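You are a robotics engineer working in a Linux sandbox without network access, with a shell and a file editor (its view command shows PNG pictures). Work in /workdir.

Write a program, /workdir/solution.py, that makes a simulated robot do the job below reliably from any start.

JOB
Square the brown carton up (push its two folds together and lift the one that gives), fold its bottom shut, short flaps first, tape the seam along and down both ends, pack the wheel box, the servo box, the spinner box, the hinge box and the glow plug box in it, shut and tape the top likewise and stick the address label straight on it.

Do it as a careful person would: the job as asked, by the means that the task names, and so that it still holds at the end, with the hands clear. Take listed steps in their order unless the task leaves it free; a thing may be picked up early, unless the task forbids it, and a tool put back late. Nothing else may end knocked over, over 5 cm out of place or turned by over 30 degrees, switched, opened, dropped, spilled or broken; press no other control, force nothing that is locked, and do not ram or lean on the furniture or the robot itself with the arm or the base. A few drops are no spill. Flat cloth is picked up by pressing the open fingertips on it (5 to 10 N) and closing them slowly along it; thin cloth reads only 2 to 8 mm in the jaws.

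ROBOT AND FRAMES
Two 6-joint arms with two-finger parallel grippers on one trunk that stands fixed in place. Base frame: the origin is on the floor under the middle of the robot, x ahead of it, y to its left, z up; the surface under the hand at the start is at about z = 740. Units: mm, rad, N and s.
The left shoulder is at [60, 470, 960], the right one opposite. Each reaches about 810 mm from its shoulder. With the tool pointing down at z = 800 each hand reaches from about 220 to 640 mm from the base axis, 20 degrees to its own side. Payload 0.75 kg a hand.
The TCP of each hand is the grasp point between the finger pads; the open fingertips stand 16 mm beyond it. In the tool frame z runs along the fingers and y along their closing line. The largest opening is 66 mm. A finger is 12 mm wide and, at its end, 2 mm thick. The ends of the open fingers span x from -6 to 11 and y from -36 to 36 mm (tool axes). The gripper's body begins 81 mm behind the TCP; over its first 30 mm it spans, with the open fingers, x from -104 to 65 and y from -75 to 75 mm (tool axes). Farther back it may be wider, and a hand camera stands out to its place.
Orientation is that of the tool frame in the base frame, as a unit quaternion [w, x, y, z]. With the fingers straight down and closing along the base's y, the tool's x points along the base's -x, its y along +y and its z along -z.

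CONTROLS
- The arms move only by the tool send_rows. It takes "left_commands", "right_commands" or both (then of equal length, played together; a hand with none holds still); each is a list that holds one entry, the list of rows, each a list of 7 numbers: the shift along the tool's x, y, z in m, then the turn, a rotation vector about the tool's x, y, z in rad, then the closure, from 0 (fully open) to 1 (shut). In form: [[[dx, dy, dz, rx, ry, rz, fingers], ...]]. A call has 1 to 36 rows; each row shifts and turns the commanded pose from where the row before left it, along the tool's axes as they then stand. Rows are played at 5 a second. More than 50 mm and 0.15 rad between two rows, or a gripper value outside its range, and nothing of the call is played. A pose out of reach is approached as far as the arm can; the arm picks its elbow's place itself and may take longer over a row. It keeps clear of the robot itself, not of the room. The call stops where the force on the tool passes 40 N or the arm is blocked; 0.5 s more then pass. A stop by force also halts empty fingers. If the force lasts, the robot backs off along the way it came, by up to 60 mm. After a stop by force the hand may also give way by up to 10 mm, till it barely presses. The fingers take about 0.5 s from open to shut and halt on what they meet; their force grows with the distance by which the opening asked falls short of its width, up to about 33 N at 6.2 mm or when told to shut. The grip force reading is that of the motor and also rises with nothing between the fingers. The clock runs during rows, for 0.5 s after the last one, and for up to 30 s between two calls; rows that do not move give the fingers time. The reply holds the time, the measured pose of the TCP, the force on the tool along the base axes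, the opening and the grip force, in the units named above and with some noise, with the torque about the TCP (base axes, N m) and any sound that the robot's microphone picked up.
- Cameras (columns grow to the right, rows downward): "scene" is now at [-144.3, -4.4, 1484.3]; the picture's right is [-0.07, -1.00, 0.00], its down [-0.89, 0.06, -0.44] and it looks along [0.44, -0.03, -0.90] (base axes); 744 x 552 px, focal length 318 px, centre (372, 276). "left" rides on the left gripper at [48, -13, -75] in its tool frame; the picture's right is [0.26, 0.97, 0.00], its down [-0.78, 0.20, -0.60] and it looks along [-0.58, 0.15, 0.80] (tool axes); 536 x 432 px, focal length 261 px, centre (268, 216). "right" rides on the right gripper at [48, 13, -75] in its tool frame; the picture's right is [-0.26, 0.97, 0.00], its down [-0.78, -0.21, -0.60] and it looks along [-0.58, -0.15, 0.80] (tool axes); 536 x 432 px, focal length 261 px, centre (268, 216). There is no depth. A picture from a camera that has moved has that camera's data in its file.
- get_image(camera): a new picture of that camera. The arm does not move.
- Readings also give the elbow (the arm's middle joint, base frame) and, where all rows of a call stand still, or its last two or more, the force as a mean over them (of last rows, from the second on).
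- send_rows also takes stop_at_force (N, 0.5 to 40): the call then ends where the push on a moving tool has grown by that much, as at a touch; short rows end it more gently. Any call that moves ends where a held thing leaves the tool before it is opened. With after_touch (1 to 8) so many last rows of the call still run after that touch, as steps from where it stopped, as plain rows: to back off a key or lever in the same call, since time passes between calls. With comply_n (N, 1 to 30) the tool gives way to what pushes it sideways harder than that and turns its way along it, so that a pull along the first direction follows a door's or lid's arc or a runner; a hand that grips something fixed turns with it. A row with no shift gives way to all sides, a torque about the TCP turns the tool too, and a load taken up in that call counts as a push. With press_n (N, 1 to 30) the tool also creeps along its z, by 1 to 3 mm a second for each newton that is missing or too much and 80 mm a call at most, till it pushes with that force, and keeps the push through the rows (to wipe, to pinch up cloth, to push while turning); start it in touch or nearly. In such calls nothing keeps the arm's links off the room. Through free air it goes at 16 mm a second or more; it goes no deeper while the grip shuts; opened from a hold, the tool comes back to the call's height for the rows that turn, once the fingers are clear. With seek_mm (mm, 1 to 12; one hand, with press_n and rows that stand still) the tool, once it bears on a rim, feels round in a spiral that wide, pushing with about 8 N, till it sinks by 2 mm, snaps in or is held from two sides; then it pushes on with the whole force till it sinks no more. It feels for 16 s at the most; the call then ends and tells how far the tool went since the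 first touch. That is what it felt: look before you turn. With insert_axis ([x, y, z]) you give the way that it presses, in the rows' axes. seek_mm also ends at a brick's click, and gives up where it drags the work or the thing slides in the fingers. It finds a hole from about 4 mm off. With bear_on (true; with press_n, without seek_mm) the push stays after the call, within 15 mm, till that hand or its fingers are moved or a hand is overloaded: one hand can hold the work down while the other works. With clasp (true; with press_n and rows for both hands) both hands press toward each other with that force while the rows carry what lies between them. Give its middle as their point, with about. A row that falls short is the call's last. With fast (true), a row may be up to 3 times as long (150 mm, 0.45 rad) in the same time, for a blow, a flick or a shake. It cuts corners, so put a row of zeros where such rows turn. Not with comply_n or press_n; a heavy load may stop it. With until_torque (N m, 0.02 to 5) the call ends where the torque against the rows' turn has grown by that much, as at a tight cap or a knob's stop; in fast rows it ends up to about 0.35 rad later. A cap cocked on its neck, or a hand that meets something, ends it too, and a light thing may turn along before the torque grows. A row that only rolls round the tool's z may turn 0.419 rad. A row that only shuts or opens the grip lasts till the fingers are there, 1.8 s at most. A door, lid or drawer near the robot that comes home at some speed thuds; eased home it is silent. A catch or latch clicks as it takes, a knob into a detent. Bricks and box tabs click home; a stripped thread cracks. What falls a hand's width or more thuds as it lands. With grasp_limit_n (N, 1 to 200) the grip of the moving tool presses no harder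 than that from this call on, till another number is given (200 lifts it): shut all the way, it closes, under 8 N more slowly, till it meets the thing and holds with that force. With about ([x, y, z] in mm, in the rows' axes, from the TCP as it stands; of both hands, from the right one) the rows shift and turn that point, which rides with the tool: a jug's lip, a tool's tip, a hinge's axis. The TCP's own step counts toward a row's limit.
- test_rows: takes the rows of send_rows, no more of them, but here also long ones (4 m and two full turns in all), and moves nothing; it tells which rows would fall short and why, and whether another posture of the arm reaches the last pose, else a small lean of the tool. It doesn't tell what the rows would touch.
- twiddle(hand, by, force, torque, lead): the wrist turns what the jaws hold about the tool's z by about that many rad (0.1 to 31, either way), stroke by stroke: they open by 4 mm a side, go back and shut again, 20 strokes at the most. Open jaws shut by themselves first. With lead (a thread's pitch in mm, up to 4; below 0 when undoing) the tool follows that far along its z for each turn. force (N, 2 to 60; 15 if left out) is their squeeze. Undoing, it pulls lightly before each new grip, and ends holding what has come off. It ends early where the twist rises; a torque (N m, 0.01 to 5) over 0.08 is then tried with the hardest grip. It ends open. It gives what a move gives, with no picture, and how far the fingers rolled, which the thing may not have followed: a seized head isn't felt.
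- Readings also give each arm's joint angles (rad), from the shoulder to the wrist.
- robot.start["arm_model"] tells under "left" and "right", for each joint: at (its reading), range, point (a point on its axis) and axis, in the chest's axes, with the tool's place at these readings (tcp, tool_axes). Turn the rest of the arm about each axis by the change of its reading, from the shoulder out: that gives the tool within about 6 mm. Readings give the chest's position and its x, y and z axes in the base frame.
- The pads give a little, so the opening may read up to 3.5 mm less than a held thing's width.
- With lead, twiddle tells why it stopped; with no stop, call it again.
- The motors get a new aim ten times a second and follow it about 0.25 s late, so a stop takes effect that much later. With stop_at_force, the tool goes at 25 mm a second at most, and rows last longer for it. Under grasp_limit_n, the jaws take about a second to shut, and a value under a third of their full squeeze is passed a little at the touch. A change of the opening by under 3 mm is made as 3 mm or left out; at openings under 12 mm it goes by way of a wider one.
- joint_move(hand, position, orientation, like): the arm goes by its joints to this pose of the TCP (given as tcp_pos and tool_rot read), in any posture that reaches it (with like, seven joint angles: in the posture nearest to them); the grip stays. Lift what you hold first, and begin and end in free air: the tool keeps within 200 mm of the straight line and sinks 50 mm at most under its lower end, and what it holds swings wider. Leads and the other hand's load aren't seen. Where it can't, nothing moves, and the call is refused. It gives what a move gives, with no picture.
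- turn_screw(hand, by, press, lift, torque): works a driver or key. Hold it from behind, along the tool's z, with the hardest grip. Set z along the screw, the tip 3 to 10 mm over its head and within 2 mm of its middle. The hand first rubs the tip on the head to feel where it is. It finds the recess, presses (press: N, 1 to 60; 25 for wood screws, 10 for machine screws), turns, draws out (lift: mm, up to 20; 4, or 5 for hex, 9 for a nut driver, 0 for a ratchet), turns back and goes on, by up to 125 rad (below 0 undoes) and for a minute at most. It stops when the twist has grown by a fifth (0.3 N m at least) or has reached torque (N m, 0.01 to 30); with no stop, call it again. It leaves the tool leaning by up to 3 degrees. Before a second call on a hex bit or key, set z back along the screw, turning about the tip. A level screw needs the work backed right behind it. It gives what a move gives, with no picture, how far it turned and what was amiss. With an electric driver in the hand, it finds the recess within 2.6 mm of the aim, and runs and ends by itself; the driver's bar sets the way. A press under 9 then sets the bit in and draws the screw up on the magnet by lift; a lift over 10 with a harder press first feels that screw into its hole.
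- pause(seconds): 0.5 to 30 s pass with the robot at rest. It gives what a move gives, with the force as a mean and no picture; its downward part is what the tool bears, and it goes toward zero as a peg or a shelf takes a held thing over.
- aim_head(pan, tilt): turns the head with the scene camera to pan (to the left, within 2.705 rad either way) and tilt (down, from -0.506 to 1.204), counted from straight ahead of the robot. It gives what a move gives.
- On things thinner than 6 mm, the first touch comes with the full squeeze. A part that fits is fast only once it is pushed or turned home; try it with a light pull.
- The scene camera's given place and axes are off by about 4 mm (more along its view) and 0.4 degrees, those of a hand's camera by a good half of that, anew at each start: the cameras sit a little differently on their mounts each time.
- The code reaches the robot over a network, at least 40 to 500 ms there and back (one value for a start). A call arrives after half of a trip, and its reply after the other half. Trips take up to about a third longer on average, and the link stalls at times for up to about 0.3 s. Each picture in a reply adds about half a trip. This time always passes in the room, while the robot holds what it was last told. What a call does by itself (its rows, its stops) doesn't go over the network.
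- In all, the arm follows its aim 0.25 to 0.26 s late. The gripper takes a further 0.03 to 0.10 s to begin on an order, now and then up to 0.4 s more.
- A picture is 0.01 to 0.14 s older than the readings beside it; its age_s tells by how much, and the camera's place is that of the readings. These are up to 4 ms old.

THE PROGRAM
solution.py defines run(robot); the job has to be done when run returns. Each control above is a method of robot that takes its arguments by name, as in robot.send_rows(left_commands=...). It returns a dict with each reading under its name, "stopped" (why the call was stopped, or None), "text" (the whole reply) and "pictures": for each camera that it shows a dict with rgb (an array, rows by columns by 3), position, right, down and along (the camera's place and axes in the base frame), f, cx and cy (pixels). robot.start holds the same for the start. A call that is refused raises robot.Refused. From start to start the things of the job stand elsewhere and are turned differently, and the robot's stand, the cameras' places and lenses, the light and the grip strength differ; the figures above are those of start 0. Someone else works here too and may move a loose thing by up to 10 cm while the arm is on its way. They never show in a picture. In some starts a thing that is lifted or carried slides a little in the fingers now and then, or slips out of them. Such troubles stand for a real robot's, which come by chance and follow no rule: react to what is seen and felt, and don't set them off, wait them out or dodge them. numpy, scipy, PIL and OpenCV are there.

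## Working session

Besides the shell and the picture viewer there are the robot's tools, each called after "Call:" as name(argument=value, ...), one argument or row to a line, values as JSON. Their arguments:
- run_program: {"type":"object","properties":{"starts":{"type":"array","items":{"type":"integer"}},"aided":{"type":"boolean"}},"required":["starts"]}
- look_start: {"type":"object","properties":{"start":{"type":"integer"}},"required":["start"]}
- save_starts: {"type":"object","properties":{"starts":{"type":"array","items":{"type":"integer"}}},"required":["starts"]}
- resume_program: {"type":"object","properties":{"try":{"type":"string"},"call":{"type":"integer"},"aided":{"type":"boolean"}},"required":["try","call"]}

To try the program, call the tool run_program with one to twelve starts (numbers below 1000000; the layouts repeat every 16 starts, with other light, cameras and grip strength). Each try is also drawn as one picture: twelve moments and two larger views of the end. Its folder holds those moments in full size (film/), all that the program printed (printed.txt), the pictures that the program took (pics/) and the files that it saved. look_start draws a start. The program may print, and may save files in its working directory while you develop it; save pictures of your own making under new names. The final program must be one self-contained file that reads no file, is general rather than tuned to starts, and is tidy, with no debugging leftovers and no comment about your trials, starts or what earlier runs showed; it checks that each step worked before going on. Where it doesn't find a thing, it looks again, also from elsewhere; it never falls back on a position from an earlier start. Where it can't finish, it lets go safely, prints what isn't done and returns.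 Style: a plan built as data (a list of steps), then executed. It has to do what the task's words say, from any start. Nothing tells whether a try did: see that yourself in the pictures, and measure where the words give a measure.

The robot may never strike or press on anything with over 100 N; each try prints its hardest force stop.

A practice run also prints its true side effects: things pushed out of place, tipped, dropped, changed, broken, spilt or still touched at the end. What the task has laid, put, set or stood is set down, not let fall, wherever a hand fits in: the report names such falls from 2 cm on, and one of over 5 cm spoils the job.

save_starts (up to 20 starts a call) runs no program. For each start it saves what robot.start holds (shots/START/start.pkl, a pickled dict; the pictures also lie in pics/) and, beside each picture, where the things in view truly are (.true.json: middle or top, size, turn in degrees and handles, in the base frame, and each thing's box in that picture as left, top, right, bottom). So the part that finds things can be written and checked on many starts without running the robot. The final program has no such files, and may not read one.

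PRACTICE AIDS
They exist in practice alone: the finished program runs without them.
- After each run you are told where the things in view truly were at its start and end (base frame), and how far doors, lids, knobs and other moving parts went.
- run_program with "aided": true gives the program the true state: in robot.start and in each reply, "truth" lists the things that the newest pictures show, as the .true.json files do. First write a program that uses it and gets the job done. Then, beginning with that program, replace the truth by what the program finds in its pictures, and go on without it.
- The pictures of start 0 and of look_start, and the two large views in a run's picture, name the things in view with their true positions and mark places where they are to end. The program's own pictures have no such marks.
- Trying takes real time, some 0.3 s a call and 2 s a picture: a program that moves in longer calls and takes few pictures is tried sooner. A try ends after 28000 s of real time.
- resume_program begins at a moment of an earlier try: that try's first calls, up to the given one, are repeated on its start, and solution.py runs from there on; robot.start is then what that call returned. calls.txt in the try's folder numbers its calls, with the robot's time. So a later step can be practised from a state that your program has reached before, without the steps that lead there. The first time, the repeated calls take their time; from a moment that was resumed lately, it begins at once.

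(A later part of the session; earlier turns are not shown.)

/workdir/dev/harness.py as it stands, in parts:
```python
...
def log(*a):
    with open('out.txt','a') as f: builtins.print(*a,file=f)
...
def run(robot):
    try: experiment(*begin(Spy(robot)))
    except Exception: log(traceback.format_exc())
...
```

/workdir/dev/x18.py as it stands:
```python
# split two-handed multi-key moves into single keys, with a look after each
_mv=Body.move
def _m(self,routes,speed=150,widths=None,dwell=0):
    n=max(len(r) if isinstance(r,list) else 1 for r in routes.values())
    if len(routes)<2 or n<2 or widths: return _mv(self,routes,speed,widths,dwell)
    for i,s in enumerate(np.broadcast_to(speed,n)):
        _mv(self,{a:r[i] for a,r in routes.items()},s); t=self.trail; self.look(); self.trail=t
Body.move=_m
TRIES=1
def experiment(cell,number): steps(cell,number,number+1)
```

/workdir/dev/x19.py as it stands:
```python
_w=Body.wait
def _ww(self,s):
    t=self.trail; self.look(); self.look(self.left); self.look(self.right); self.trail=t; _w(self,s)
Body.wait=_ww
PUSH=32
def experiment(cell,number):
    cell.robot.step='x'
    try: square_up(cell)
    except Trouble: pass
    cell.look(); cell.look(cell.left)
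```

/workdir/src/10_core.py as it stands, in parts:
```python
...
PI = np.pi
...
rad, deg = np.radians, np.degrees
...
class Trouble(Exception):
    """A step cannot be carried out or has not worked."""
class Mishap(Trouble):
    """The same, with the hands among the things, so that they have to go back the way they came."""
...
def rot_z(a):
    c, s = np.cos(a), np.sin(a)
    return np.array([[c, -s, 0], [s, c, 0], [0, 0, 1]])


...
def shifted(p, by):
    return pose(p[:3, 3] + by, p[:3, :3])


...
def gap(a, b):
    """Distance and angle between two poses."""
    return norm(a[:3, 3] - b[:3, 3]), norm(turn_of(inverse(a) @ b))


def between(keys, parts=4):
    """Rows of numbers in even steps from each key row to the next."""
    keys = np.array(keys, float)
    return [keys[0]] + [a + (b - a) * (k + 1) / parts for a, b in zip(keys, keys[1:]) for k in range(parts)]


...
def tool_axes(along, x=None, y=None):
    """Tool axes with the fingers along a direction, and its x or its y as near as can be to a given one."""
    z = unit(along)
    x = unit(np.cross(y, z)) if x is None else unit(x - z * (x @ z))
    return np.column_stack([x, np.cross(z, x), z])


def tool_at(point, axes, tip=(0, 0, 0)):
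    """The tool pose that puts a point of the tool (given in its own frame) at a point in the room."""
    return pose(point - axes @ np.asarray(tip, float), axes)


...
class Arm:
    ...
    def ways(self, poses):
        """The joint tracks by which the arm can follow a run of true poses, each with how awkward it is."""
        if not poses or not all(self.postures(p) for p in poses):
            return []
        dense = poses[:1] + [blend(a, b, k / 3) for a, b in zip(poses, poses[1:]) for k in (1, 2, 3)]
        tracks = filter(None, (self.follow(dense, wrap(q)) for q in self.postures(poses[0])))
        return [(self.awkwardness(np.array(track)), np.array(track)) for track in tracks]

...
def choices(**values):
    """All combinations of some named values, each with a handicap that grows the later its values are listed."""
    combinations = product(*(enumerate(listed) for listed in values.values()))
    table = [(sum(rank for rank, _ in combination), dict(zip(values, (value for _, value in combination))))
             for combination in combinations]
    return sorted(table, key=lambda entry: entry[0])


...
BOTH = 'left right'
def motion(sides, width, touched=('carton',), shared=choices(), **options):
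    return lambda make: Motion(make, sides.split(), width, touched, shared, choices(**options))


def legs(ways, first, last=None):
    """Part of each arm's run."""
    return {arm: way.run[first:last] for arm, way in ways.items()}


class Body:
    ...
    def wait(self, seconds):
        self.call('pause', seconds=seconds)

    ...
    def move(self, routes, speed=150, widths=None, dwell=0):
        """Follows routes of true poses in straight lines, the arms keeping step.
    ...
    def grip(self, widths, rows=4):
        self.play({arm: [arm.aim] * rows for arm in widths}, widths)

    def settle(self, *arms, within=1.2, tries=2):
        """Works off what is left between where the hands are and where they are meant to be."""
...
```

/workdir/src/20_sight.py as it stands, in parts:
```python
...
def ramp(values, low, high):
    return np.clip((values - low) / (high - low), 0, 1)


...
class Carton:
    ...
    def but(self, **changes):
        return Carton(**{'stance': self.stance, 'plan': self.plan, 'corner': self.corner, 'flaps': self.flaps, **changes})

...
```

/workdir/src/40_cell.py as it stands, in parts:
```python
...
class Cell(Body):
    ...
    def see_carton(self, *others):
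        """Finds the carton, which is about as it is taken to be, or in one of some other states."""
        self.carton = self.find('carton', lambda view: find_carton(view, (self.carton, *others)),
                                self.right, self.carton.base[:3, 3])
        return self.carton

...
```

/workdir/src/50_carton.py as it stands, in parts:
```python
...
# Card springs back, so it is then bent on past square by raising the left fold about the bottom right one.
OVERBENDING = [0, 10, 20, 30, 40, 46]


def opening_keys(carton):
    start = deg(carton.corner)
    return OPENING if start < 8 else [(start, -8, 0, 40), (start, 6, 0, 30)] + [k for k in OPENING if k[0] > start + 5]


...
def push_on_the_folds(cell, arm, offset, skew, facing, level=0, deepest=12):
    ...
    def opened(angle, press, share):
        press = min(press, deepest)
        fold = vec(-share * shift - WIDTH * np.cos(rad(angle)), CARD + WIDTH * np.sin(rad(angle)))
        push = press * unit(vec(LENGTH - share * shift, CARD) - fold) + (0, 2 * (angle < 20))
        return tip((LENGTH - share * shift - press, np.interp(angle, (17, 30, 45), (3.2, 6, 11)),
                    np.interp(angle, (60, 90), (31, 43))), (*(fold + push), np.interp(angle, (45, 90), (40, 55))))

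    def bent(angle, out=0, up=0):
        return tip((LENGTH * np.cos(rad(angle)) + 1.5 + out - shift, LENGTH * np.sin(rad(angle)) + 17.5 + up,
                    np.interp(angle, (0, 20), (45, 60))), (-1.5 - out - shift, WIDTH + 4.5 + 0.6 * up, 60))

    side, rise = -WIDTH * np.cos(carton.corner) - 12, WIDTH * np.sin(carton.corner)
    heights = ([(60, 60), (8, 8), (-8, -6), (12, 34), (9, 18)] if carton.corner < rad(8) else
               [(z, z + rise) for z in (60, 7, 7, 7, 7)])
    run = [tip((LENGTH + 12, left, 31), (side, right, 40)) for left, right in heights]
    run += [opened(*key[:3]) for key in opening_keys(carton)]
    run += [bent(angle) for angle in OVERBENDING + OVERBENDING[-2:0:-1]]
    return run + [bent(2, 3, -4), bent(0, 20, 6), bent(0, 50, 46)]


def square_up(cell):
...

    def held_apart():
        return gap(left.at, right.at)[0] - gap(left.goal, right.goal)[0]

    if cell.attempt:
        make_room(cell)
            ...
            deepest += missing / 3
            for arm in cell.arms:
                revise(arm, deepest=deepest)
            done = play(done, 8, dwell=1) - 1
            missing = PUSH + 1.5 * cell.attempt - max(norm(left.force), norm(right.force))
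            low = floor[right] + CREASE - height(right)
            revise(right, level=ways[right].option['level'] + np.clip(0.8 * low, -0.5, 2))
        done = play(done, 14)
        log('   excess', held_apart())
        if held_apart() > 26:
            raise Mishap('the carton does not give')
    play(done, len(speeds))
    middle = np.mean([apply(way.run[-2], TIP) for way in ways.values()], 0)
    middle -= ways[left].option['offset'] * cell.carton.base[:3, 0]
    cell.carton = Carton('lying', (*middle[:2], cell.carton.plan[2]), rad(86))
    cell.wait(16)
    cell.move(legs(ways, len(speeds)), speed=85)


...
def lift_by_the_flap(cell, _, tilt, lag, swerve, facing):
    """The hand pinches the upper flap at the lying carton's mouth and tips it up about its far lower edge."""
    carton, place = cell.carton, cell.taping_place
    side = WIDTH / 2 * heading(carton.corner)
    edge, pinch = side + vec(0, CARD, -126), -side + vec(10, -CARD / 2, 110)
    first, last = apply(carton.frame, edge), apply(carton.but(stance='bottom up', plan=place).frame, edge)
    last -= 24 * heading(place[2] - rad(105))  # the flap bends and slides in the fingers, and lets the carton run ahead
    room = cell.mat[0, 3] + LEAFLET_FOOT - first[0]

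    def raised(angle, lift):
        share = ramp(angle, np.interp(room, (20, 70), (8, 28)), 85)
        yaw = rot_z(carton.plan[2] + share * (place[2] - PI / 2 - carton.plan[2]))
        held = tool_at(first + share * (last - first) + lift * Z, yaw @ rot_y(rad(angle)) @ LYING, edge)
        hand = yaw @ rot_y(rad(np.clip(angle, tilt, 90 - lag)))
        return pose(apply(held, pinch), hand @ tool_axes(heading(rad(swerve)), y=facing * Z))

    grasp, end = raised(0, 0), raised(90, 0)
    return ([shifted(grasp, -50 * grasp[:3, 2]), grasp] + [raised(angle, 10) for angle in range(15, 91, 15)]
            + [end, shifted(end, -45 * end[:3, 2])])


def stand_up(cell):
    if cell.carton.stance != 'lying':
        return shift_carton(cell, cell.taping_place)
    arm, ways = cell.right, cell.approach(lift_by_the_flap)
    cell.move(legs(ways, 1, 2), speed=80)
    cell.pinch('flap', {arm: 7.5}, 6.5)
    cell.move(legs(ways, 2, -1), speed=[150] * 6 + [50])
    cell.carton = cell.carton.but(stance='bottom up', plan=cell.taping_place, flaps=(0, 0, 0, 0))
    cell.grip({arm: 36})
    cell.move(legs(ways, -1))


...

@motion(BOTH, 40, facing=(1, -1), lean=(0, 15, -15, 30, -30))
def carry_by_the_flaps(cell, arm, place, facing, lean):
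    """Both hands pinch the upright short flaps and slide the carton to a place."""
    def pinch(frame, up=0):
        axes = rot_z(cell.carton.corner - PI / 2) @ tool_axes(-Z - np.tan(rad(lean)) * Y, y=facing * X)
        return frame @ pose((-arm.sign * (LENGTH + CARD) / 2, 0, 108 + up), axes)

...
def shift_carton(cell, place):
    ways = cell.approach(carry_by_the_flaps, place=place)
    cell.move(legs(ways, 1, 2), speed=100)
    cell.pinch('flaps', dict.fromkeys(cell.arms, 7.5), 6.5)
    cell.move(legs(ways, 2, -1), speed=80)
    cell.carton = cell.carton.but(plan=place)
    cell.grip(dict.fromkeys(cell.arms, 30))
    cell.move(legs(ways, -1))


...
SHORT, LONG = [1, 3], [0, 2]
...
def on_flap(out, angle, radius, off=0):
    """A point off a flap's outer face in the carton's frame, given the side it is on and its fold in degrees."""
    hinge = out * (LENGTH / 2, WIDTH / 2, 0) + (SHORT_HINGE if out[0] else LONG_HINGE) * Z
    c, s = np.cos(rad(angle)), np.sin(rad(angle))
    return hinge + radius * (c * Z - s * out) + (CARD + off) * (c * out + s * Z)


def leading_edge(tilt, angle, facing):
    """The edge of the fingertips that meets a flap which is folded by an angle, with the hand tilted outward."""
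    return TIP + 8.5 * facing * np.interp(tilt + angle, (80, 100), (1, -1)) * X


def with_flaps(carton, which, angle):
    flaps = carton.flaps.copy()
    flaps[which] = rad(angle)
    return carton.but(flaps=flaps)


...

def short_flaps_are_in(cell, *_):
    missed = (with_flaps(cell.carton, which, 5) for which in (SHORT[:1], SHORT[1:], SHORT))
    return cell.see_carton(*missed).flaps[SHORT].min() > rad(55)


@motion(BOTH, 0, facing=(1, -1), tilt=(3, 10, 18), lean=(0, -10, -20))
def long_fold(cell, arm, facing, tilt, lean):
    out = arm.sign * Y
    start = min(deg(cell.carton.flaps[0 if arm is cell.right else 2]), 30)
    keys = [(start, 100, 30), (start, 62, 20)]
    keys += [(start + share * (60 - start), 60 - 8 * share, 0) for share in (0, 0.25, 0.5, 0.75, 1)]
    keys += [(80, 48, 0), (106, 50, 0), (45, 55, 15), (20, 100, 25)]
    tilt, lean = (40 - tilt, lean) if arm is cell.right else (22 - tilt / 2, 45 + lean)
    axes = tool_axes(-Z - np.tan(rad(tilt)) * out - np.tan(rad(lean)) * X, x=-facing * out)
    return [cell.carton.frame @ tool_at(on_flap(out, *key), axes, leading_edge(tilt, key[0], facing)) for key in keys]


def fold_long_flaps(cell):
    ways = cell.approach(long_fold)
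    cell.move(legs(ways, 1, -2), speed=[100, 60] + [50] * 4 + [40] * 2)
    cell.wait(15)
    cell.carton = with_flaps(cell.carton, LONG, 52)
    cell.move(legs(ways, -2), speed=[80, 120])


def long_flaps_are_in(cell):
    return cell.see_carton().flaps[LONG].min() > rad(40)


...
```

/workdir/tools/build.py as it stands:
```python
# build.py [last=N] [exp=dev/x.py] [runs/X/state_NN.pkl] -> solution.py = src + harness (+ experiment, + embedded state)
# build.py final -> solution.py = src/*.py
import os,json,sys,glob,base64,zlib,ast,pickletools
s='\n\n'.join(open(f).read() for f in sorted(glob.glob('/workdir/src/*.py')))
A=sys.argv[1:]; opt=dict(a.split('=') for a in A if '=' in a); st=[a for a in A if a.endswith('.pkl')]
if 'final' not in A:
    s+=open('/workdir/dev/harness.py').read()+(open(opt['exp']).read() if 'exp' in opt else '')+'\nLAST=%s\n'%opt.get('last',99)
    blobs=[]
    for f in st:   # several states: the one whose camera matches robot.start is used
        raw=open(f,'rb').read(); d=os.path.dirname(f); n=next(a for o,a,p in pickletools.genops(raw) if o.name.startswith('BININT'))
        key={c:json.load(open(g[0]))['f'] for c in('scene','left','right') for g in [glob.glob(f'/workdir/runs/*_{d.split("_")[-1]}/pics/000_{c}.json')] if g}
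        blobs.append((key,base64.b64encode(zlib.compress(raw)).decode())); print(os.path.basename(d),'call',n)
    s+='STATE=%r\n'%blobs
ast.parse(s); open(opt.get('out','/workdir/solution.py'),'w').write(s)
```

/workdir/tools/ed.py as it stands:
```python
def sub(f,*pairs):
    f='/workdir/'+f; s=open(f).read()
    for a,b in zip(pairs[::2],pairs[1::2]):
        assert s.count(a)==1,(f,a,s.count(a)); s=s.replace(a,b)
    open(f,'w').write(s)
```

View /workdir/v/a.png

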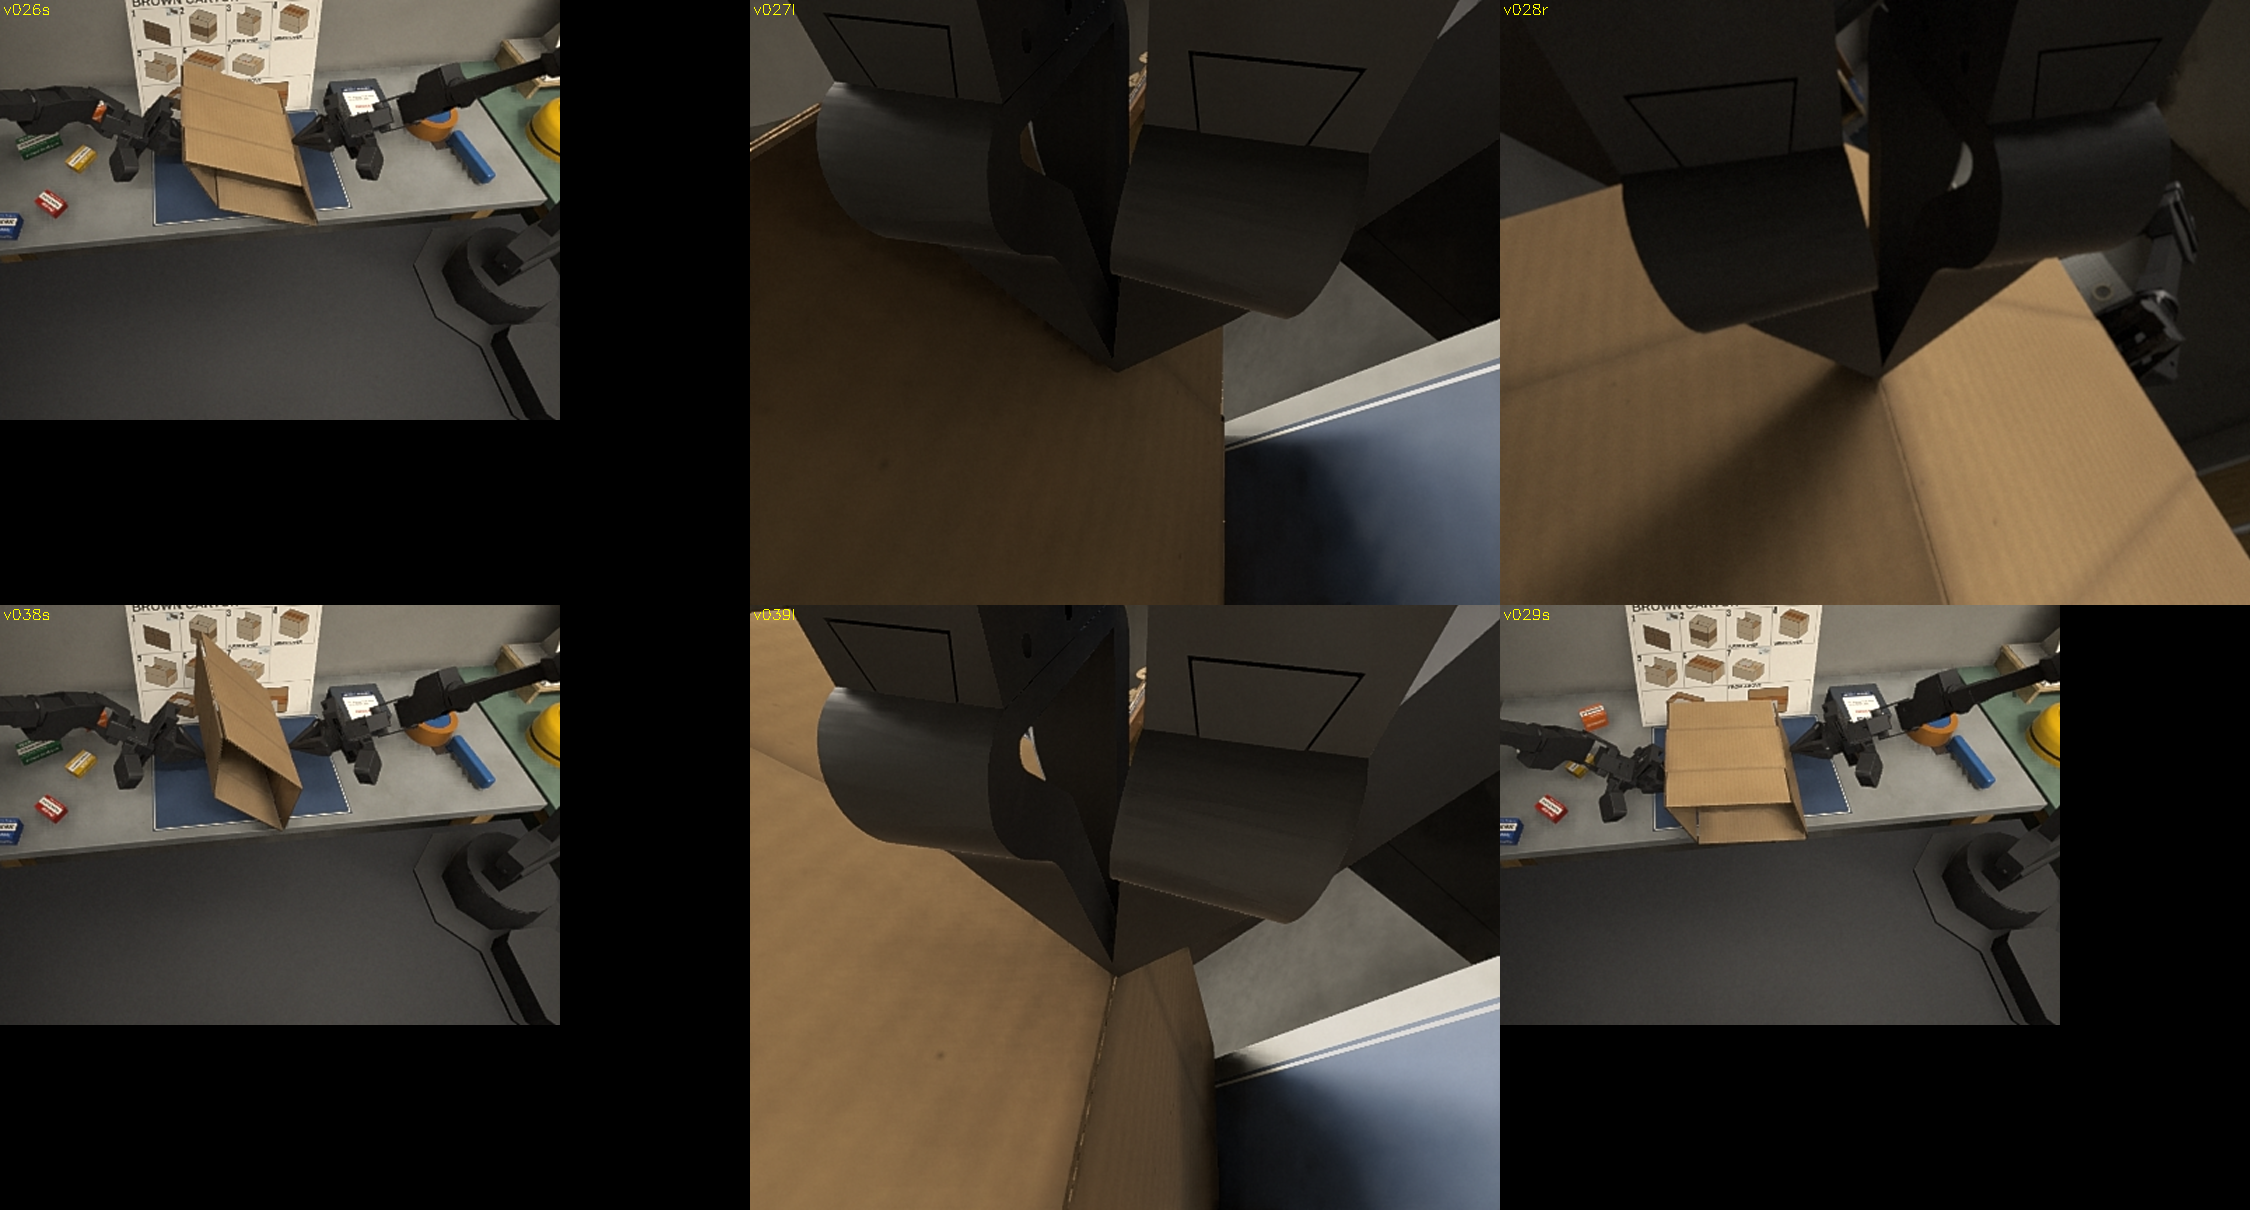

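```bash
cd /workdir; python3 - <<'E'
exec(open('/workdir/tools/ed.py').read())
sub('src/50_carton.py',
"OVERBENDING = [0, 10, 20, 30, 40, 46]\n",
"OVERBENDING = [0, 10, 20, 30, 40, 46]\n# On the way back (angle, how far out, how far up) the hands part early, in case the carton leans over the left one.\nRELEASING = [(40, 0, 0), (30, 0, 0), (20, 4, 0), (10, 9, 0), (3, 15, -4), (0, 26, 6), (0, 50, 46)]\n",
"""    run += [opened(*key[:3]) for key in opening_keys(carton)]
    run += [bent(angle) for angle in OVERBENDING + OVERBENDING[-2:0:-1]]
    return run + [bent(2, 3, -4), bent(0, 20, 6), bent(0, 50, 46)]
""",
"""    run += [opened(*key[:3]) for key in opening_keys(carton)]
    return run + [bent(angle) for angle in OVERBENDING] + [bent(*key) for key in RELEASING]
""",
"""    def held_apart():
        return gap(left.at, right.at)[0] - gap(left.goal, right.goal)[0]

""","",
"""        log('   excess', held_apart())
        if held_apart() > 26:
            raise Mishap('the carton does not give')
""",
"""        log('   excess', gap(left.at, right.at)[0] - gap(left.goal, right.goal)[0])
        if gap(left.at, right.at)[0] > gap(left.goal, right.goal)[0] + 26:
            cell.move({arm: way.run[12:4:-1] + [shifted(way.run[k], -25 * (arm is right) * Y) for k in (5, 0)]
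                       for arm, way in ways.items()}, speed=60)
            raise Trouble('the carton does not give')
""",
"[end, shifted(end, -45 * end[:3, 2])])", "[end, shifted(end, 30 * Z), shifted(end, 30 * Z - 35 * end[:3, 2])])",
"""    cell.pinch('flap', {arm: 7.5}, 6.5)
    cell.move(legs(ways, 2, -1), speed=[150] * 6 + [50])
    cell.carton = cell.carton.but(stance='bottom up', plan=cell.taping_place, flaps=(0, 0, 0, 0))
    cell.grip({arm: 36})
    cell.move(legs(ways, -1))
""",
"""    cell.pinch('flap', {arm: 12}, 11)
    cell.move(legs(ways, 2, -2), speed=[150] * 6 + [50])
    cell.carton = cell.carton.but(stance='bottom up', plan=cell.taping_place, flaps=(0, 0, 0, 0))
    cell.grip({arm: lift_by_the_flap.width})
    cell.move(legs(ways, -2))
""",
"""@motion(BOTH, 40, facing=(1, -1), lean=(0, 15, -15, 30, -30))
def carry_by_the_flaps(cell, arm, place, facing, lean):""",
"""@motion(BOTH, 40, shared=choices(tilt=(0, 12, 22)), facing=(1, -1), lean=(0, 15, -15, 30, -30))
def carry_by_the_flaps(cell, arm, place, tilt, facing, lean):""",
"""        axes = rot_z(cell.carton.corner - PI / 2) @ tool_axes(-Z - np.tan(rad(lean)) * Y, y=facing * X)
""",
"""        along = -Z - np.tan(rad(lean)) * Y + np.tan(rad(tilt)) * arm.sign * X
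        axes = rot_z(cell.carton.corner - PI / 2) @ tool_axes(along, y=facing * X)
""",
"cell.pinch('flaps', dict.fromkeys(cell.arms, 7.5), 6.5)", "cell.pinch('flaps', dict.fromkeys(cell.arms, 10), 9)",
"""def short_flaps_are_in(cell, *_):
    missed = (with_flaps(cell.carton, which, 5) for which in (SHORT[:1], SHORT[1:], SHORT))
    return cell.see_carton(*missed).flaps[SHORT].min() > rad(55)
""",
"""def least_fold(cell, pair):
    \"\"\"In degrees, of a pair of flaps that should be folded, though one or both may have been missed.\"\"\"
    missed = (with_flaps(cell.carton, which, 5) for which in (pair[:1], pair[1:], pair))
    return deg(cell.see_carton(*missed).flaps[pair].min())


def short_flaps_are_in(cell, *_):
    return least_fold(cell, SHORT) > 55
""",
"    return cell.see_carton().flaps[LONG].min() > rad(40)\n", "    return least_fold(cell, LONG) > 40\n",
"""def long_fold(cell, arm, facing, tilt, lean):
    out = arm.sign * Y
""",
"""def long_fold(cell, arm, facing, tilt, lean):
    \"\"\"The left arm is the softer one in this direction and has to lead, or the carton would slip from between.\"\"\"
    def tip(angle, radius, off):
        lead = 15 * np.cos(rad(angle)) * ramp(angle, start, start + 14) * (arm is cell.left and not off)
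        return tool_at(on_flap(out, angle, radius, off) - lead * out, axes, leading_edge(tilt, angle, facing))

    out = arm.sign * Y
""",
"    return [cell.carton.frame @ tool_at(on_flap(out, *key), axes, leading_edge(tilt, key[0], facing)) for key in keys]\n",
"    return [cell.carton.frame @ tip(*key) for key in keys]\n",
"""    cell.move(legs(ways, 1, -2), speed=[100, 60] + [50] * 4 + [40] * 2)
    cell.wait(15)
""",
"""    cell.move(legs(ways, 1, 2), speed=100)
    cell.settle(*cell.arms)
    cell.move(legs(ways, 2, -2), speed=[60] + [50] * 4 + [40] * 2)
    cell.wait(15)
""",
)
E
grep -n "def ramp" -A3 src/20_sight.py; python3 tools/build.py exp=dev/x19.py runs/096_start85/state_03.pkl
```

```text
97:def ramp(values, low, high):
98-    return np.clip((values - low) / (high - low), 0, 1)
99-
100-
096_start85 call 58
```

Call:
resume_program(
  try="096_start85",
  call=58,
  aided=true,
)

```text
start 85: the program ran to its end; ended at 129 s after 18 calls; force stops 0; side effects: none; picture: runs/100_start85/film.png
truly, at the start (base frame, mm): brown carton middle [363.0, -101.0, 742.0], turned -84.0 degrees; wheel box middle [461.0, 102.0, 753.0], turned -90.0 degrees; brown carton inside top [318.0, -105.0, 818.0], turned -84.0 degrees; servo box middle [334.0, 187.0, 755.0], turned 63.0 degrees; spinner box middle [586.0, 213.0, 760.0], turned 110.0 degrees; hinge box middle [451.0, 233.0, 750.0], turned 142.0 degrees; glow plug box middle [338.0, 284.0, 751.0], turned 50.0 degrees; address label middle [497.0, -424.0, 815.0], turned -90.0 degrees; brown carton front bottom flap middle [274.0, -110.0, 742.0], turned to 0.0 degrees (shut 90.0, open 0.0); brown carton left bottom flap middle [275.0, -75.0, 748.0], turned to 0.0 degrees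 (shut 90.0, open 0.0); brown carton left wall middle [359.0, -66.0, 748.0], turned to 2.0 degrees (shut 90.0, open 0.0); brown carton back wall middle [378.0, -250.0, 751.0], turned to 178.0 degrees (shut 90.0, open 0.0); brown carton back bottom flap middle [290.0, -259.0, 751.0], turned to 0.0 degrees (shut 90.0, open 0.0); brown carton left top flap middle [444.0, -57.0, 748.0], turned to 0.0 degrees (shut 90.0, open 0.0); brown carton front top flap middle [451.0, -91.0, 742.0], turned to 0.0 degrees (shut 90.0, open 0.0); brown carton back top flap middle [467.0, -240.0, 751.0], turned to 0.0 degrees (shut 90.0, open 0.0)
truly, at the end (base frame, mm): brown carton middle [352.0, -125.0, 742.0], turned -90.0 degrees; servo box middle [293.0, 371.0, 755.0], turned 84.0 degrees; spinner box middle [586.0, 213.0, 760.0], turned 110.0 degrees; glow plug box middle [338.0, 284.0, 751.0], turned 50.0 degrees; address label middle [497.0, -424.0, 815.0], turned -90.0 degrees; brown carton left bottom flap middle [267.0, -10.0, 819.0], turned to -0.0 degrees (shut 90.0, open 0.0); brown carton left wall middle [352.0, -10.0, 819.0], turned to 92.4 degrees (shut 90.0, open 0.0); brown carton right wall middle [352.0, -233.0, 819.0], turned to 92.4 degrees (shut 90.0, open 0.0); brown carton right bottom flap middle [267.0, -234.0, 819.0], turned to -0.0 degrees (shut 90.0, open 0.0); brown carton back wall middle [352.0, -118.0, 895.0], turned to 87.6 degrees (shut 90.0, open 0.0); brown carton right top flap middle [437.0, -233.0, 819.0], turned to -0.0 degrees (shut 90.0, open 0.0); brown carton left top flap middle [437.0, -10.0, 819.0], turned to -0.0 degrees (shut 90.0, open 0.0); brown carton back bottom flap middle [263.0, -119.0, 895.0], turned to 0.0 degrees (shut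 90.0, open 0.0); brown carton back top flap middle [441.0, -118.0, 895.0], turned to 0.0 degrees (shut 90.0, open 0.0); brown carton front bottom flap middle [263.0, -125.0, 742.0], turned to 0.4 degrees (shut 90.0, open 0.0); label feeder middle [523.0, -424.0, 777.0], turned -90.0 degrees
truly, parts that move: brown carton front bottom flap turns from 90 (shut) to 0 (open) degrees: 0 at the start, 0 to 0.4 on the way, 0.4 at the end; brown carton left bottom flap turns from 90 (shut) to 0 (open) degrees: 0 at the start, 0 to 0 on the way, -0 at the end; brown carton left wall turns from 90 (shut) to 0 (open) degrees: 2 at the start, 2 to 135 on the way, 92.4 at the end; brown carton back wall turns from 90 (shut) to 0 (open) degrees: 178 at the start, 45 to 178 on the way, 87.6 at the end; brown carton back bottom flap turns from 90 (shut) to 0 (open) degrees: 0 at the start, 0 to 0 on the way, 0 at the end; brown carton left top flap turns from 90 (shut) to 0 (open) degrees: 0 at the start, 0 to 0 on the way, -0 at the end; brown carton front top flap turns from 90 (shut) to 0 (open) degrees: 0 at the start, 0 to 1.4 on the way, 1.4 at the end; brown carton back top flap turns from 90 (shut) to 0 (open) degrees: 0 at the start, 0 to 0 on the way, 0 at the end
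```

```bash
cd /workdir; grep -v "look v...l" runs/100_start85/out.txt | sed 's/  */ /g; s/w0.0 g[0-9]*//g; s/[blfr][bt]f=-\?[0-9]* //g' | cut -c1-170 | tail -8;  python3 tools/build.py exp=dev/x18.py runs/096_start92/state_06.pkl
```

```text
 m 67 99s l[316 2 753] e[ 2.3 7.6 -0.7] 1.0 F[-11 27 17]  r[ 352 -366 760] e[ 7.4 -12.3 0.3] 2.1 F[ 3 -18 0] 
 m 68 102s l[316 7 761] e[ 1.4 6.1 -8.6] 1.0 F[ 6 -2 -7]  r[ 348 -327 858] e[ 7.6 -5.1 3.3] 1.5 F[ 1 -6 0] 
 excess 14.722425906982721
 m 69 108s l[322 -31 920] e[ 13.1 13.9 -14.5] 2.5 F[ 0 19 -4]  r[ 334 -213 900] e[ 4.8 -9.2 -3.4] 1.6 F[ 1 -16 2] 
 look v026s 70 bw=45 lw=135 rw=135 ton[364.0, -160.0, 788.0] -93.0 24
 look v028r 72 
 m 74 129s l[309 83 811] e[ 0.6 -1. -0.9] 0.3 F[ 3 -3 -3]  r[ 340 -262 927] e[0.8 0.5 0.3] 0.7 F[ 0 1 -4] 
 look v029s 75 bw=87 lw=92 rw=92 ton[352.0, -125.0, 742.0] -90.0 0
096_start92 call 90
```

Call:
resume_program(
  try="096_start92",
  call=90,
  aided=true,
)

```text
start 92: the program ran to its end; ended at 219 s after 25 calls; force stops 0; side effects: none; picture: runs/101_start92/film.png
truly, at the start (base frame, mm): brown carton middle [473.0, 3.0, 742.0], turned -93.0 degrees; wheel box middle [507.0, 196.0, 753.0], turned -72.0 degrees; brown carton inside top [428.0, 6.0, 818.0], turned -93.0 degrees; servo box middle [511.0, 380.0, 755.0], turned 103.0 degrees; spinner box middle [401.0, 241.0, 760.0], turned -102.0 degrees; hinge box middle [705.0, 275.0, 750.0], turned -126.0 degrees; glow plug box middle [503.0, 286.0, 751.0], turned -10.0 degrees; address label middle [671.0, -351.0, 815.0], turned -91.0 degrees; brown carton back bottom flap middle [375.0, -141.0, 751.0], turned to 0.0 degrees (shut 90.0, open 0.0); brown carton back wall middle [463.0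, -147.0, 751.0], turned to 178.0 degrees (shut 90.0, open 0.0); brown carton left bottom flap middle [390.0, 43.0, 748.0], turned to 0.0 degrees (shut 90.0, open 0.0); brown carton front bottom flap middle [384.0, 8.0, 742.0], turned to 0.0 degrees (shut 90.0, open 0.0); brown carton left wall middle [475.0, 38.0, 748.0], turned to 2.0 degrees (shut 90.0, open 0.0); brown carton back top flap middle [552.0, -152.0, 751.0], turned to 0.0 degrees (shut 90.0, open 0.0); brown carton left top flap middle [559.0, 33.0, 748.0], turned to 0.0 degrees (shut 90.0, open 0.0); brown carton front top flap middle [561.0, -2.0, 742.0], turned to 0.0 degrees (shut 90.0, open 0.0)
truly, at the end (base frame, mm): brown carton middle [393.0, -143.0, 866.0], turned -35.0 degrees; wheel box middle [410.0, 360.0, 753.0], turned -59.0 degrees; brown carton inside top [436.0, -80.0, 911.0], turned -35.0 degrees; servo box middle [511.0, 380.0, 755.0], turned 103.0 degrees; spinner box middle [451.0, 464.0, 760.0], turned -68.0 degrees; hinge box middle [705.0, 275.0, 750.0], turned -126.0 degrees; glow plug box middle [503.0, 286.0, 751.0], turned -10.0 degrees; address label middle [671.0, -351.0, 815.0], turned -91.0 degrees; brown carton front bottom flap middle [410.0, -118.0, 940.0], turned to 53.3 degrees (shut 90.0, open 0.0); brown carton back bottom flap middle [468.0, -46.0, 940.0], turned to 53.3 degrees (shut 90.0, open 0.0); brown carton left bottom flap middle [377.0, -41.0, 911.0], turned to 93.6 degrees (shut 90.0, open 0.0); brown carton right bottom flap middle [500.0, -123.0, 910.0], turned to 94.2 degrees (shut 90.0, open 0.0); brown carton back wall middle [485.0, -21.0, 866.0], turned to 92.6 degrees (shut 90.0, open 0.0); brown carton left wall middle [347.0, -18.0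, 866.0], turned to 87.4 degrees (shut 90.0, open 0.0); brown carton right wall middle [531.0, -145.0, 866.0], turned to 87.4 degrees (shut 90.0, open 0.0); brown carton front top flap middle [393.0, -142.0, 778.0], turned to 2.0 degrees (shut 90.0, open 0.0)
truly, parts that move: brown carton back bottom flap turns from 90 (shut) to 0 (open) degrees: 0 at the start, 0 to 90.4 on the way, 53.3 at the end; brown carton back wall turns from 90 (shut) to 0 (open) degrees: 178 at the start, 92.6 to 178 on the way, 92.6 at the end; brown carton left bottom flap turns from 90 (shut) to 0 (open) degrees: 0 at the start, 0 to 96.5 on the way, 93.6 at the end; brown carton front bottom flap turns from 90 (shut) to 0 (open) degrees: 0 at the start, 0 to 90.4 on the way, 53.3 at the end; brown carton left wall turns from 90 (shut) to 0 (open) degrees: 2 at the start, 2 to 87.4 on the way, 87.4 at the end; brown carton back top flap turns from 90 (shut) to 0 (open) degrees: 0 at the start, 0 to 7.4 on the way, 1.7 at the end; brown carton left top flap turns from 90 (shut) to 0 (open) degrees: 0 at the start, 0 to 0 on the way, 0 at the end; brown carton front top flap turns from 90 (shut) to 0 (open) degrees: 0 at the start, -0.3 to 2 on the way, 2 at the end
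```

```bash
cd /workdir; cat runs/101_start92/out.txt | sed 's/  */ /g; s/w0.0 g[0-9]*//g; s/[blfr]tf=-\?[0-9]* //g' | cut -c1-170 | tail -32; cat tools/guns; tools/guns 88 93 96 | cut -c1-200
```

```text
== 6 fold the long bottom flaps (call 90, 0s, cpu 0)
 way long_fold l {'facing': 1, 'tilt': 3, 'lean': 0} cost 2.1 slack 0.59 q5 0.39 q3 1.17 {}
 way long_fold r {'facing': 1, 'tilt': 3, 'lean': 0} cost 2.4 slack 0.33 q5 0.38 q3 1.85 {}
 m 91 185s l[ 495 18 1028] e[-0.2 0.5 -4.8] 0.7 F[ 8 -8 2]  r[ 359 -193 1023] e[0. 0.1 0.7] 0.3 F[6 4 0] 
 look v031s 92 bbf=0 bw=92 fbf=0 lbf=96 lw=87 rbf=96 rw=87 ton[389.0, -149.0, 866.0] -35.0 90 ide[433.0, -86.0, 911.0] -35.0 None
 m 93 187s l[490 11 990] e[-0.8 -0.1 -4.1] 0.6 F[ 2 -1 2]  r[ 366 -183 985] e[ 0.4 -0.3 2. ] 0.2 F[1 1 4] 
 m 94 188s l[490 11 990] e[ 0.7 0.5 -4.3] 0.4 F[ 8 -8 0]  r[ 366 -183 985] e[-0. 0.8 -0.3] 0.1 F[ 0 -1 4] 
 m 95 189s l[490 11 990] e[-0.7 -0. -0.1] 0.4 F[ 8 -8 1] 
 m 96 190s l[479 -5 987] e[-0.2 0.5 -0.3] 0.3 F[-4 6 0]  r[ 377 -167 984] e[ 0.9 0.1 -0.5] 0.3 F[-5 -5 0] 
 look v032s 97 bbf=1 bw=92 fbf=0 lbf=96 lw=87 rbf=96 rw=87 ton[389.0, -149.0, 866.0] -35.0 90 ide[433.0, -86.0, 911.0] -35.0 None
 m 98 192s l[462 -29 983] e[11.5 10. 2.3] 1.4 F[-3 12 0]  r[ 386 -154 981] e[ 0.9 -2.4 -1.2] 0.4 F[-8 -9 1] 
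 look v033s 99 bbf=13 bw=92 fbf=13 lbf=96 lw=87 rbf=96 rw=87 ton[389.0, -149.0, 866.0] -35.0 90 ide[433.0, -86.0, 911.0] -35.0 None
 m 100 193s l[456 -38 976] e[13.5 11.4 4. ] 1.5 F[-2 12 2]  r[ 394 -142 975] e[ 1.9 -3.1 1.4] 0.2 F[ -7 -10 2] 
 look v034s 101 bbf=23 bw=92 fbf=27 lbf=96 lw=87 rbf=96 rw=87 ton[389.0, -149.0, 866.0] -35.0 90 ide[433.0, -86.0, 911.0] -35.0 None
 m 102 194s l[451 -44 967] e[12. 9.7 7.6] 1.6 F[6 2 6]  r[ 401 -132 966] e[ 1.8 -3. 2.4] 0.2 F[-6 -9 4] 
 look v035s 103 bbf=34 bw=92 fbf=42 lbf=96 lw=87 rbf=96 rw=87 ton[389.0, -149.0, 866.0] -35.0 90 ide[433.0, -86.0, 911.0] -35.0 None
 m 104 196s l[449 -48 956] e[10.4 7.6 6.9] 1.4 F[4 2 6]  r[ 412 -117 962] e[ 0.9 -3.9 -0.9] 0.3 F[ -6 -10 3] 
 look v036s 105 bbf=53 bw=92 fbf=52 lbf=96 lw=87 rbf=96 rw=87 ton[395.0, -141.0, 866.0] -35.0 90 ide[439.0, -78.0, 911.0] -35.0 None
 m 106 198s l[438 -58 941] e[10.7 6.8 6.5] 1.3 F[4 2 6]  r[ 415 -113 946] e[ 2.2 -2. 3.8] 0.8 F[-2 -3 8] 
 look v037s 107 bbf=71 bw=92 fbf=67 lbf=95 lw=87 rbf=94 rw=87 ton[395.0, -140.0, 866.0] -35.0 90 ide[439.0, -77.0, 911.0] -35.0 None
 m 108 199s l[440 -54 919] e[3.9 1.4 9.9] 1.3 F[2 0 7]  r[ 416 -111 924] e[3.8 0.4 7.7] 1.2 F[ 0 -1 11] 
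 look v038s 109 bbf=88 bw=92 fbf=90 lbf=93 lw=87 rbf=94 rw=87 ton[396.0, -139.0, 866.0] -35.0 90 ide[439.0, -76.0, 911.0] -35.0 None
 m 111 217s l[463 -27 979] e[0. 0.5 0.2] 0.1 F[-1 1 -4]  r[ 396 -140 977] e[ 1.1 1. -2.8] 0.1 F[ 6 5 -1] 
 look v039s 112 bbf=53 bw=92 fbf=53 lbf=93 lw=87 rbf=94 rw=87 ton[393.0, -143.0, 866.0] -35.0 90 ide[436.0, -80.0, 911.0] -35.0 None
 m 113 218s l[ 474 -12 1030] e[-0.4 0.5 0.2] 0.4 F[ 0 0 -4]  r[ 385 -156 1028] e[ 1. 1.3 -1.3] 0.4 F[ 0 0 -4] 
 look v040s 114 bbf=53 bw=92 fbf=53 lbf=93 lw=87 rbf=94 rw=87 ton[393.0, -143.0, 866.0] -35.0 90 ide[436.0, -80.0, 911.0] -35.0 None
 look v041s 115 bbf=53 bw=92 fbf=53 lbf=93 lw=87 rbf=94 rw=87 ton[393.0, -143.0, 866.0] -35.0 90 ide[436.0, -80.0, 911.0] -35.0 None
 carton bottom up [435. -79.] az 145 corner 83 [55. 94. 56. 93.] sup 0.79
END 115 218s
#!/usr/bin/env python3
import sys,glob,re
for run in sys.argv[1:]:
  for d in sorted(glob.glob(f'/workdir/runs/{int(run):03d}_start*')):
    try: t=open(d+'/out.txt').read()
    except Exception: continue
    for part in t.split('way work_with_the_gun')[1:]:
        o=part.split('\n')[0]; part=part.split('\n==')[0]
        g=[l for l in part.split('\n') if re.search(r' r\[.* w(19|2\d)\.\d g[1-4]\d',l)]
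        if not g: continue
        tw=re.search(r'gun \(array\(\[(.*?)\]\), array\(\[(.*?)\]',part)
        print(d[-11:],re.sub(r"[a-z':{}]",'',o.split('} ')[0])[2:],'c'+o.split('cost ')[1][:4],re.search(r'r\[.*?\] e\[.*?\]',g[0]).group(0),re.search(r'w\S+ g\d+$',g[0]).group(0),'SLIP '+re.search(r'row \d+',part).group(0) if 'left the tool' in part else '',tw and ('z%5.1f twist %5.1f'%(float(tw.group(1).split(',')[2]),float(tw.group(2).split(',')[1]))))
088_start48  30,  5,  10 c13.8 r[ 350 -681  768] e[-0.1  0.3 -0.8] w22.8 g23  z-34.7 twist   8.3
088_start48  37,  0,  10 c15.2 r[ 365 -687  764] e[ 2.  -1.5  1.2] w21.7 g24  z -2.7 twist  -1.5
088_start49  37,  0,  10 c13.8 r[ 421 -569  764] e[ 3.2 -1.3 -0.8] w22.0 g23 SLIP row 10 None
088_start49  30,  0,  10 c12.3 r[ 410 -592  765] e[ 1.5 -1.2  0.1] w22.0 g23  z-17.6 twist   4.9
088_start49  37,  0,  10 c15.3 r[ 422 -566  764] e[ 3.8 -1.8 -1.8] w22.0 g22  z-20.0 twist   6.6
088_start51  37,  9,  30 c17.8 r[ 448 -495  769] e[0.3 0.1 0.6] w22.0 g28  z-19.0 twist   2.9
088_start51  37,  9,  30 c18.7 r[ 450 -501  769] e[ 0.8 -1.3 -3.1] w23.3 g28  z-23.0 twist   4.9
088_start52  30,  0,  10 c12.6 r[ 517 -611  765] e[ 2.2 -0.8 -0.7] w21.8 g33  z  4.1 twist  -1.6
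088_start53  30,  0,  10 c13.1 r[ 393 -634  765] e[0.5 0.6 2.4] w21.7 g30  z -2.1 twist  -1.5
088_start53  37,  0,  10 c15.2 r[ 393 -639  764] e[ 2.9 -2.7 -1.5] w21.8 g30  z  0.0 twist  -1.1
088_start54  30,  9,  10 c15.2 r[ 494 -658  770] e[ 4.1 -0.5  0.2] w23.4 g29  z-25.8 twist   6.2
088_start57  30,  5,  10 c13.8 r[ 426 -535  768] e[ 1.1 -0.6 -2.5] w22.6 g33  z-11.6 twist   2.7
088_start60  30,  9,  30 c19.0 r[ 501 -534  770] e[3.1 0.3 1. ] w22.4 g33  z-17.3 twist   2.0
088_start62  30,  9,  30 c19.1 r[ 509 -490  770] e[ 2.4 -0.8 -1.7] w23.5 g24  z-28.1 twist   6.6
088_start62  30,  9,  30 c16.6 r[ 543 -508  770] e[ 5.5 -0.   2.4] w23.5 g23  z-43.7 twist   9.9
088_start62  30,  9,  30 c19.0 r[ 513 -499  770] e[ 2.5 -0.1  2. ] w23.5 g24  z-28.3 twist   5.3
088_start63  30,  9,  30 c21.5 r[ 452 -443  770] e[ 2.4 -0.3  1.2] w22.6 g34  z -9.2 twist  -0.5
088_start63  37,  9,  30 c22.2 r[ 457 -451  769] e[3.1 1.  0.1] w23.0 g33  z -6.1 twist  -1.2
093_start65  37,  0,  10 c13.7 r[ 418 -570  764] e[ 2.1 -0.5 -1. ] w21.8 g31  z-26.9 twist   7.0
093_start65  37,  0,  10 c15.6 r[ 424 -577  764] e[ 2.3  0.1 -0.9] w21.8 g30  z-27.0 twist   7.1
093_start66  30,  9,  10 c15.2 r[ 408 -544  770] e[ 1.6 -2.  -0.5] w23.3 g33  z -7.9 twist   0.4
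093_start66  37,  5,  10 c16.4 r[ 413 -556  766] e[ 2.9 -0.8  0.4] w22.2 g33  z -5.1 twist  -0.5
093_start68  30,  5,  10 c13.4 r[ 517 -617  768] e[ 5.2  1.3 -1.1] w22.4 g27  z-11.7 twist   2.2
093_start68  37,  0,  10 c15.9 r[ 517 -617  764] e[ 1.6  0.9 -2.7] w21.6 g27  z  4.0 twist  -0.8
093_start71  37,  9,  30 c16.9 r[ 397 -498  769] e[ 4.4 -0.4  1.6] w21.8 g33  z -4.5 twist  -2.0
093_start71  37,  5,  30 c19.3 r[ 398 -499  766] e[-0.   3.6 -2.8] w22.3 g33  z-15.5 twist   3.2
093_start72  30,  9,  10 c15.1 r[ 453 -527  770] e[ 0.4 -1.8  0.4] w22.3 g33  z -3.8 twist  -1.1
093_start72  37,  5,  10 c18.2 r[ 462 -530  766] e[4.6 0.7 3.1] w22.0 g33  z -6.6 twist  -1.1
093_start73  30,  5,  10 c13.9 r[ 426 -532  768] e[2.2 0.5 2.1] w22.2 g33  z -7.7 twist  -1.4
093_start73  37,  0,  10 c15.4 r[ 426 -542  764] e[ 2.2 -0.3 -2. ] w21.9 g33  z-10.6 twist   1.5
093_start74  30,  9,  10 c14.2 r[ 516 -580  770] e[ 2.5 -1.4  0.9] w23.2 g33  z-13.6 twist   1.8
093_start74  37,  9,  10 c18.5 r[ 515 -587  769] e[ 1.  -1.  -1.6] w23.5 g33  z -9.3 twist   1.2
093_start75  37,  5,  30 c15.7 r[ 399 -545  766] e[ 0.5 -0.7 -2.6] w22.7 g24  z-20.4 twist   5.4
093_start75  37,  5,  10 c18.0 r[ 408 -551  766] e[ 2.2 -1.2  0.8] w22.6 g24  z-28.1 twist   6.6
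093_start76  30,  9,  30 c19.3 r[ 503 -534  770] e[ 2.  -0.   0.1] w22.2 g33  z -0.3 twist  -2.8
093_start76  37,  9,  10 c20.5 r[ 506 -542  769] e[ 5.6 -0.7  1.4] w21.8 g33  z -7.5 twist  -0.9
093_start77  37,  5,  30 c15.8 r[ 399 -542  766] e[ 1.3 -1.6 -3.7] w22.5 g27  z-13.4 twist  -0.4
093_start77  37,  5,  10 c17.8 r[ 405 -547  766] e[ 2.1 -3.  -0.6] w22.2 g26  z-33.2 twist   8.2
093_start78  30,  9,  30 c19.1 r[ 511 -492  770] e[2.4 0.6 0.5] w23.7 g23  z-43.7 twist  11.5
096_start80  30,  5,  10 c16.4 r[ 348 -682  768] e[ 0.3  1.2 -1.4] w22.7 g22  z-40.2 twist  11.3
096_start80  37,  0,  10 c21.8 r[ 348 -683  764] e[-1.6  0.5 -2.3] w21.8 g21  z-40.4 twist  12.9
096_start80  37,  0,  10 c21.6 r[ 348 -679  764] e[ 0.7 -0.2 -1.8] w22.0 g21  z-45.6 twist  14.1
096_start80  37,  0,  10 c21.3 r[ 349 -679  764] e[ 0.1  0.1 -1.3] w21.8 g21  z-46.4 twist  14.2
096_start83  37,  9,  30 c18.2 r[ 448 -499  769] e[ 1.3 -0.3 -1.3] w22.8 g33  z -7.7 twist   0.2
096_start83  37,  9,  30 c19.9 r[ 451 -503  769] e[ 3.4  1.  -0.4] w22.5 g32  z-19.7 twist   3.3
096_start84  30,  5,  10 c13.5 r[ 518 -610  768] e[ 0.6 -0.5 -0.5] w22.6 g22 SLIP row 6 None
096_start84  30,  0,  10 c13.2 r[ 512 -614  765] e[ 3.9  0.5 -0.5] w21.9 g20  z-29.4 twist   8.9
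096_start85  30,  0,  10 c13.8 r[ 392 -634  765] e[ 2.6 -0.4 -1.6] w21.9 g27  z -1.8 twist  -0.8
096_start86  37,  9,  10 c15.6 r[ 488 -659  769] e[ 3.1 -0.9  0.5] w22.9 g32  z -7.1 twist   1.6
096_start86  37,  9,  10 c17.8 r[ 487 -671  769] e[ 3.1 -1.9  0.1] w23.2 g32  z -3.5 twist   0.4
096_start87  37,  9,  30 c16.8 r[ 398 -499  769] e[ 1.8 -0.3 -1.7] w23.0 g32  z-12.7 twist   2.1
096_start87  37,  5,  30 c19.4 r[ 404 -502  766] e[ 1.4  5.7 -2. ] w22.2 g32  z  1.9 twist  -1.8
096_start88  30,  9,  10 c15.6 r[ 455 -527  770] e[ 2.2 -1.6 -1.5] w22.5 g33  z -7.7 twist   0.0
096_start88  37,  5,  10 c18.4 r[ 461 -535  766] e[ 0.8 -0.9  0.6] w22.2 g33  z -1.7 twist  -1.9
096_start89  30,  5,  10 c13.9 r[ 429 -529  768] e[ 1.8 -0.3 -2.2] w22.4 g33  z -3.1 twist  -0.5
096_start89  37,  0,  10 c15.5 r[ 436 -541  764] e[ 2.3 -1.9  1.4] w21.7 g33  z -0.2 twist  -1.8
096_start95  37,  9,  30 c21.6 r[ 451 -441  769] e[3.5 0.1 0.5] w23.5 g26  z-29.3 twist   6.4
096_start95  37,  9,  30 c23.0 r[ 456 -444  769] e[3.7 0.6 1.5] w23.5 g26 SLIP row 18 None
```

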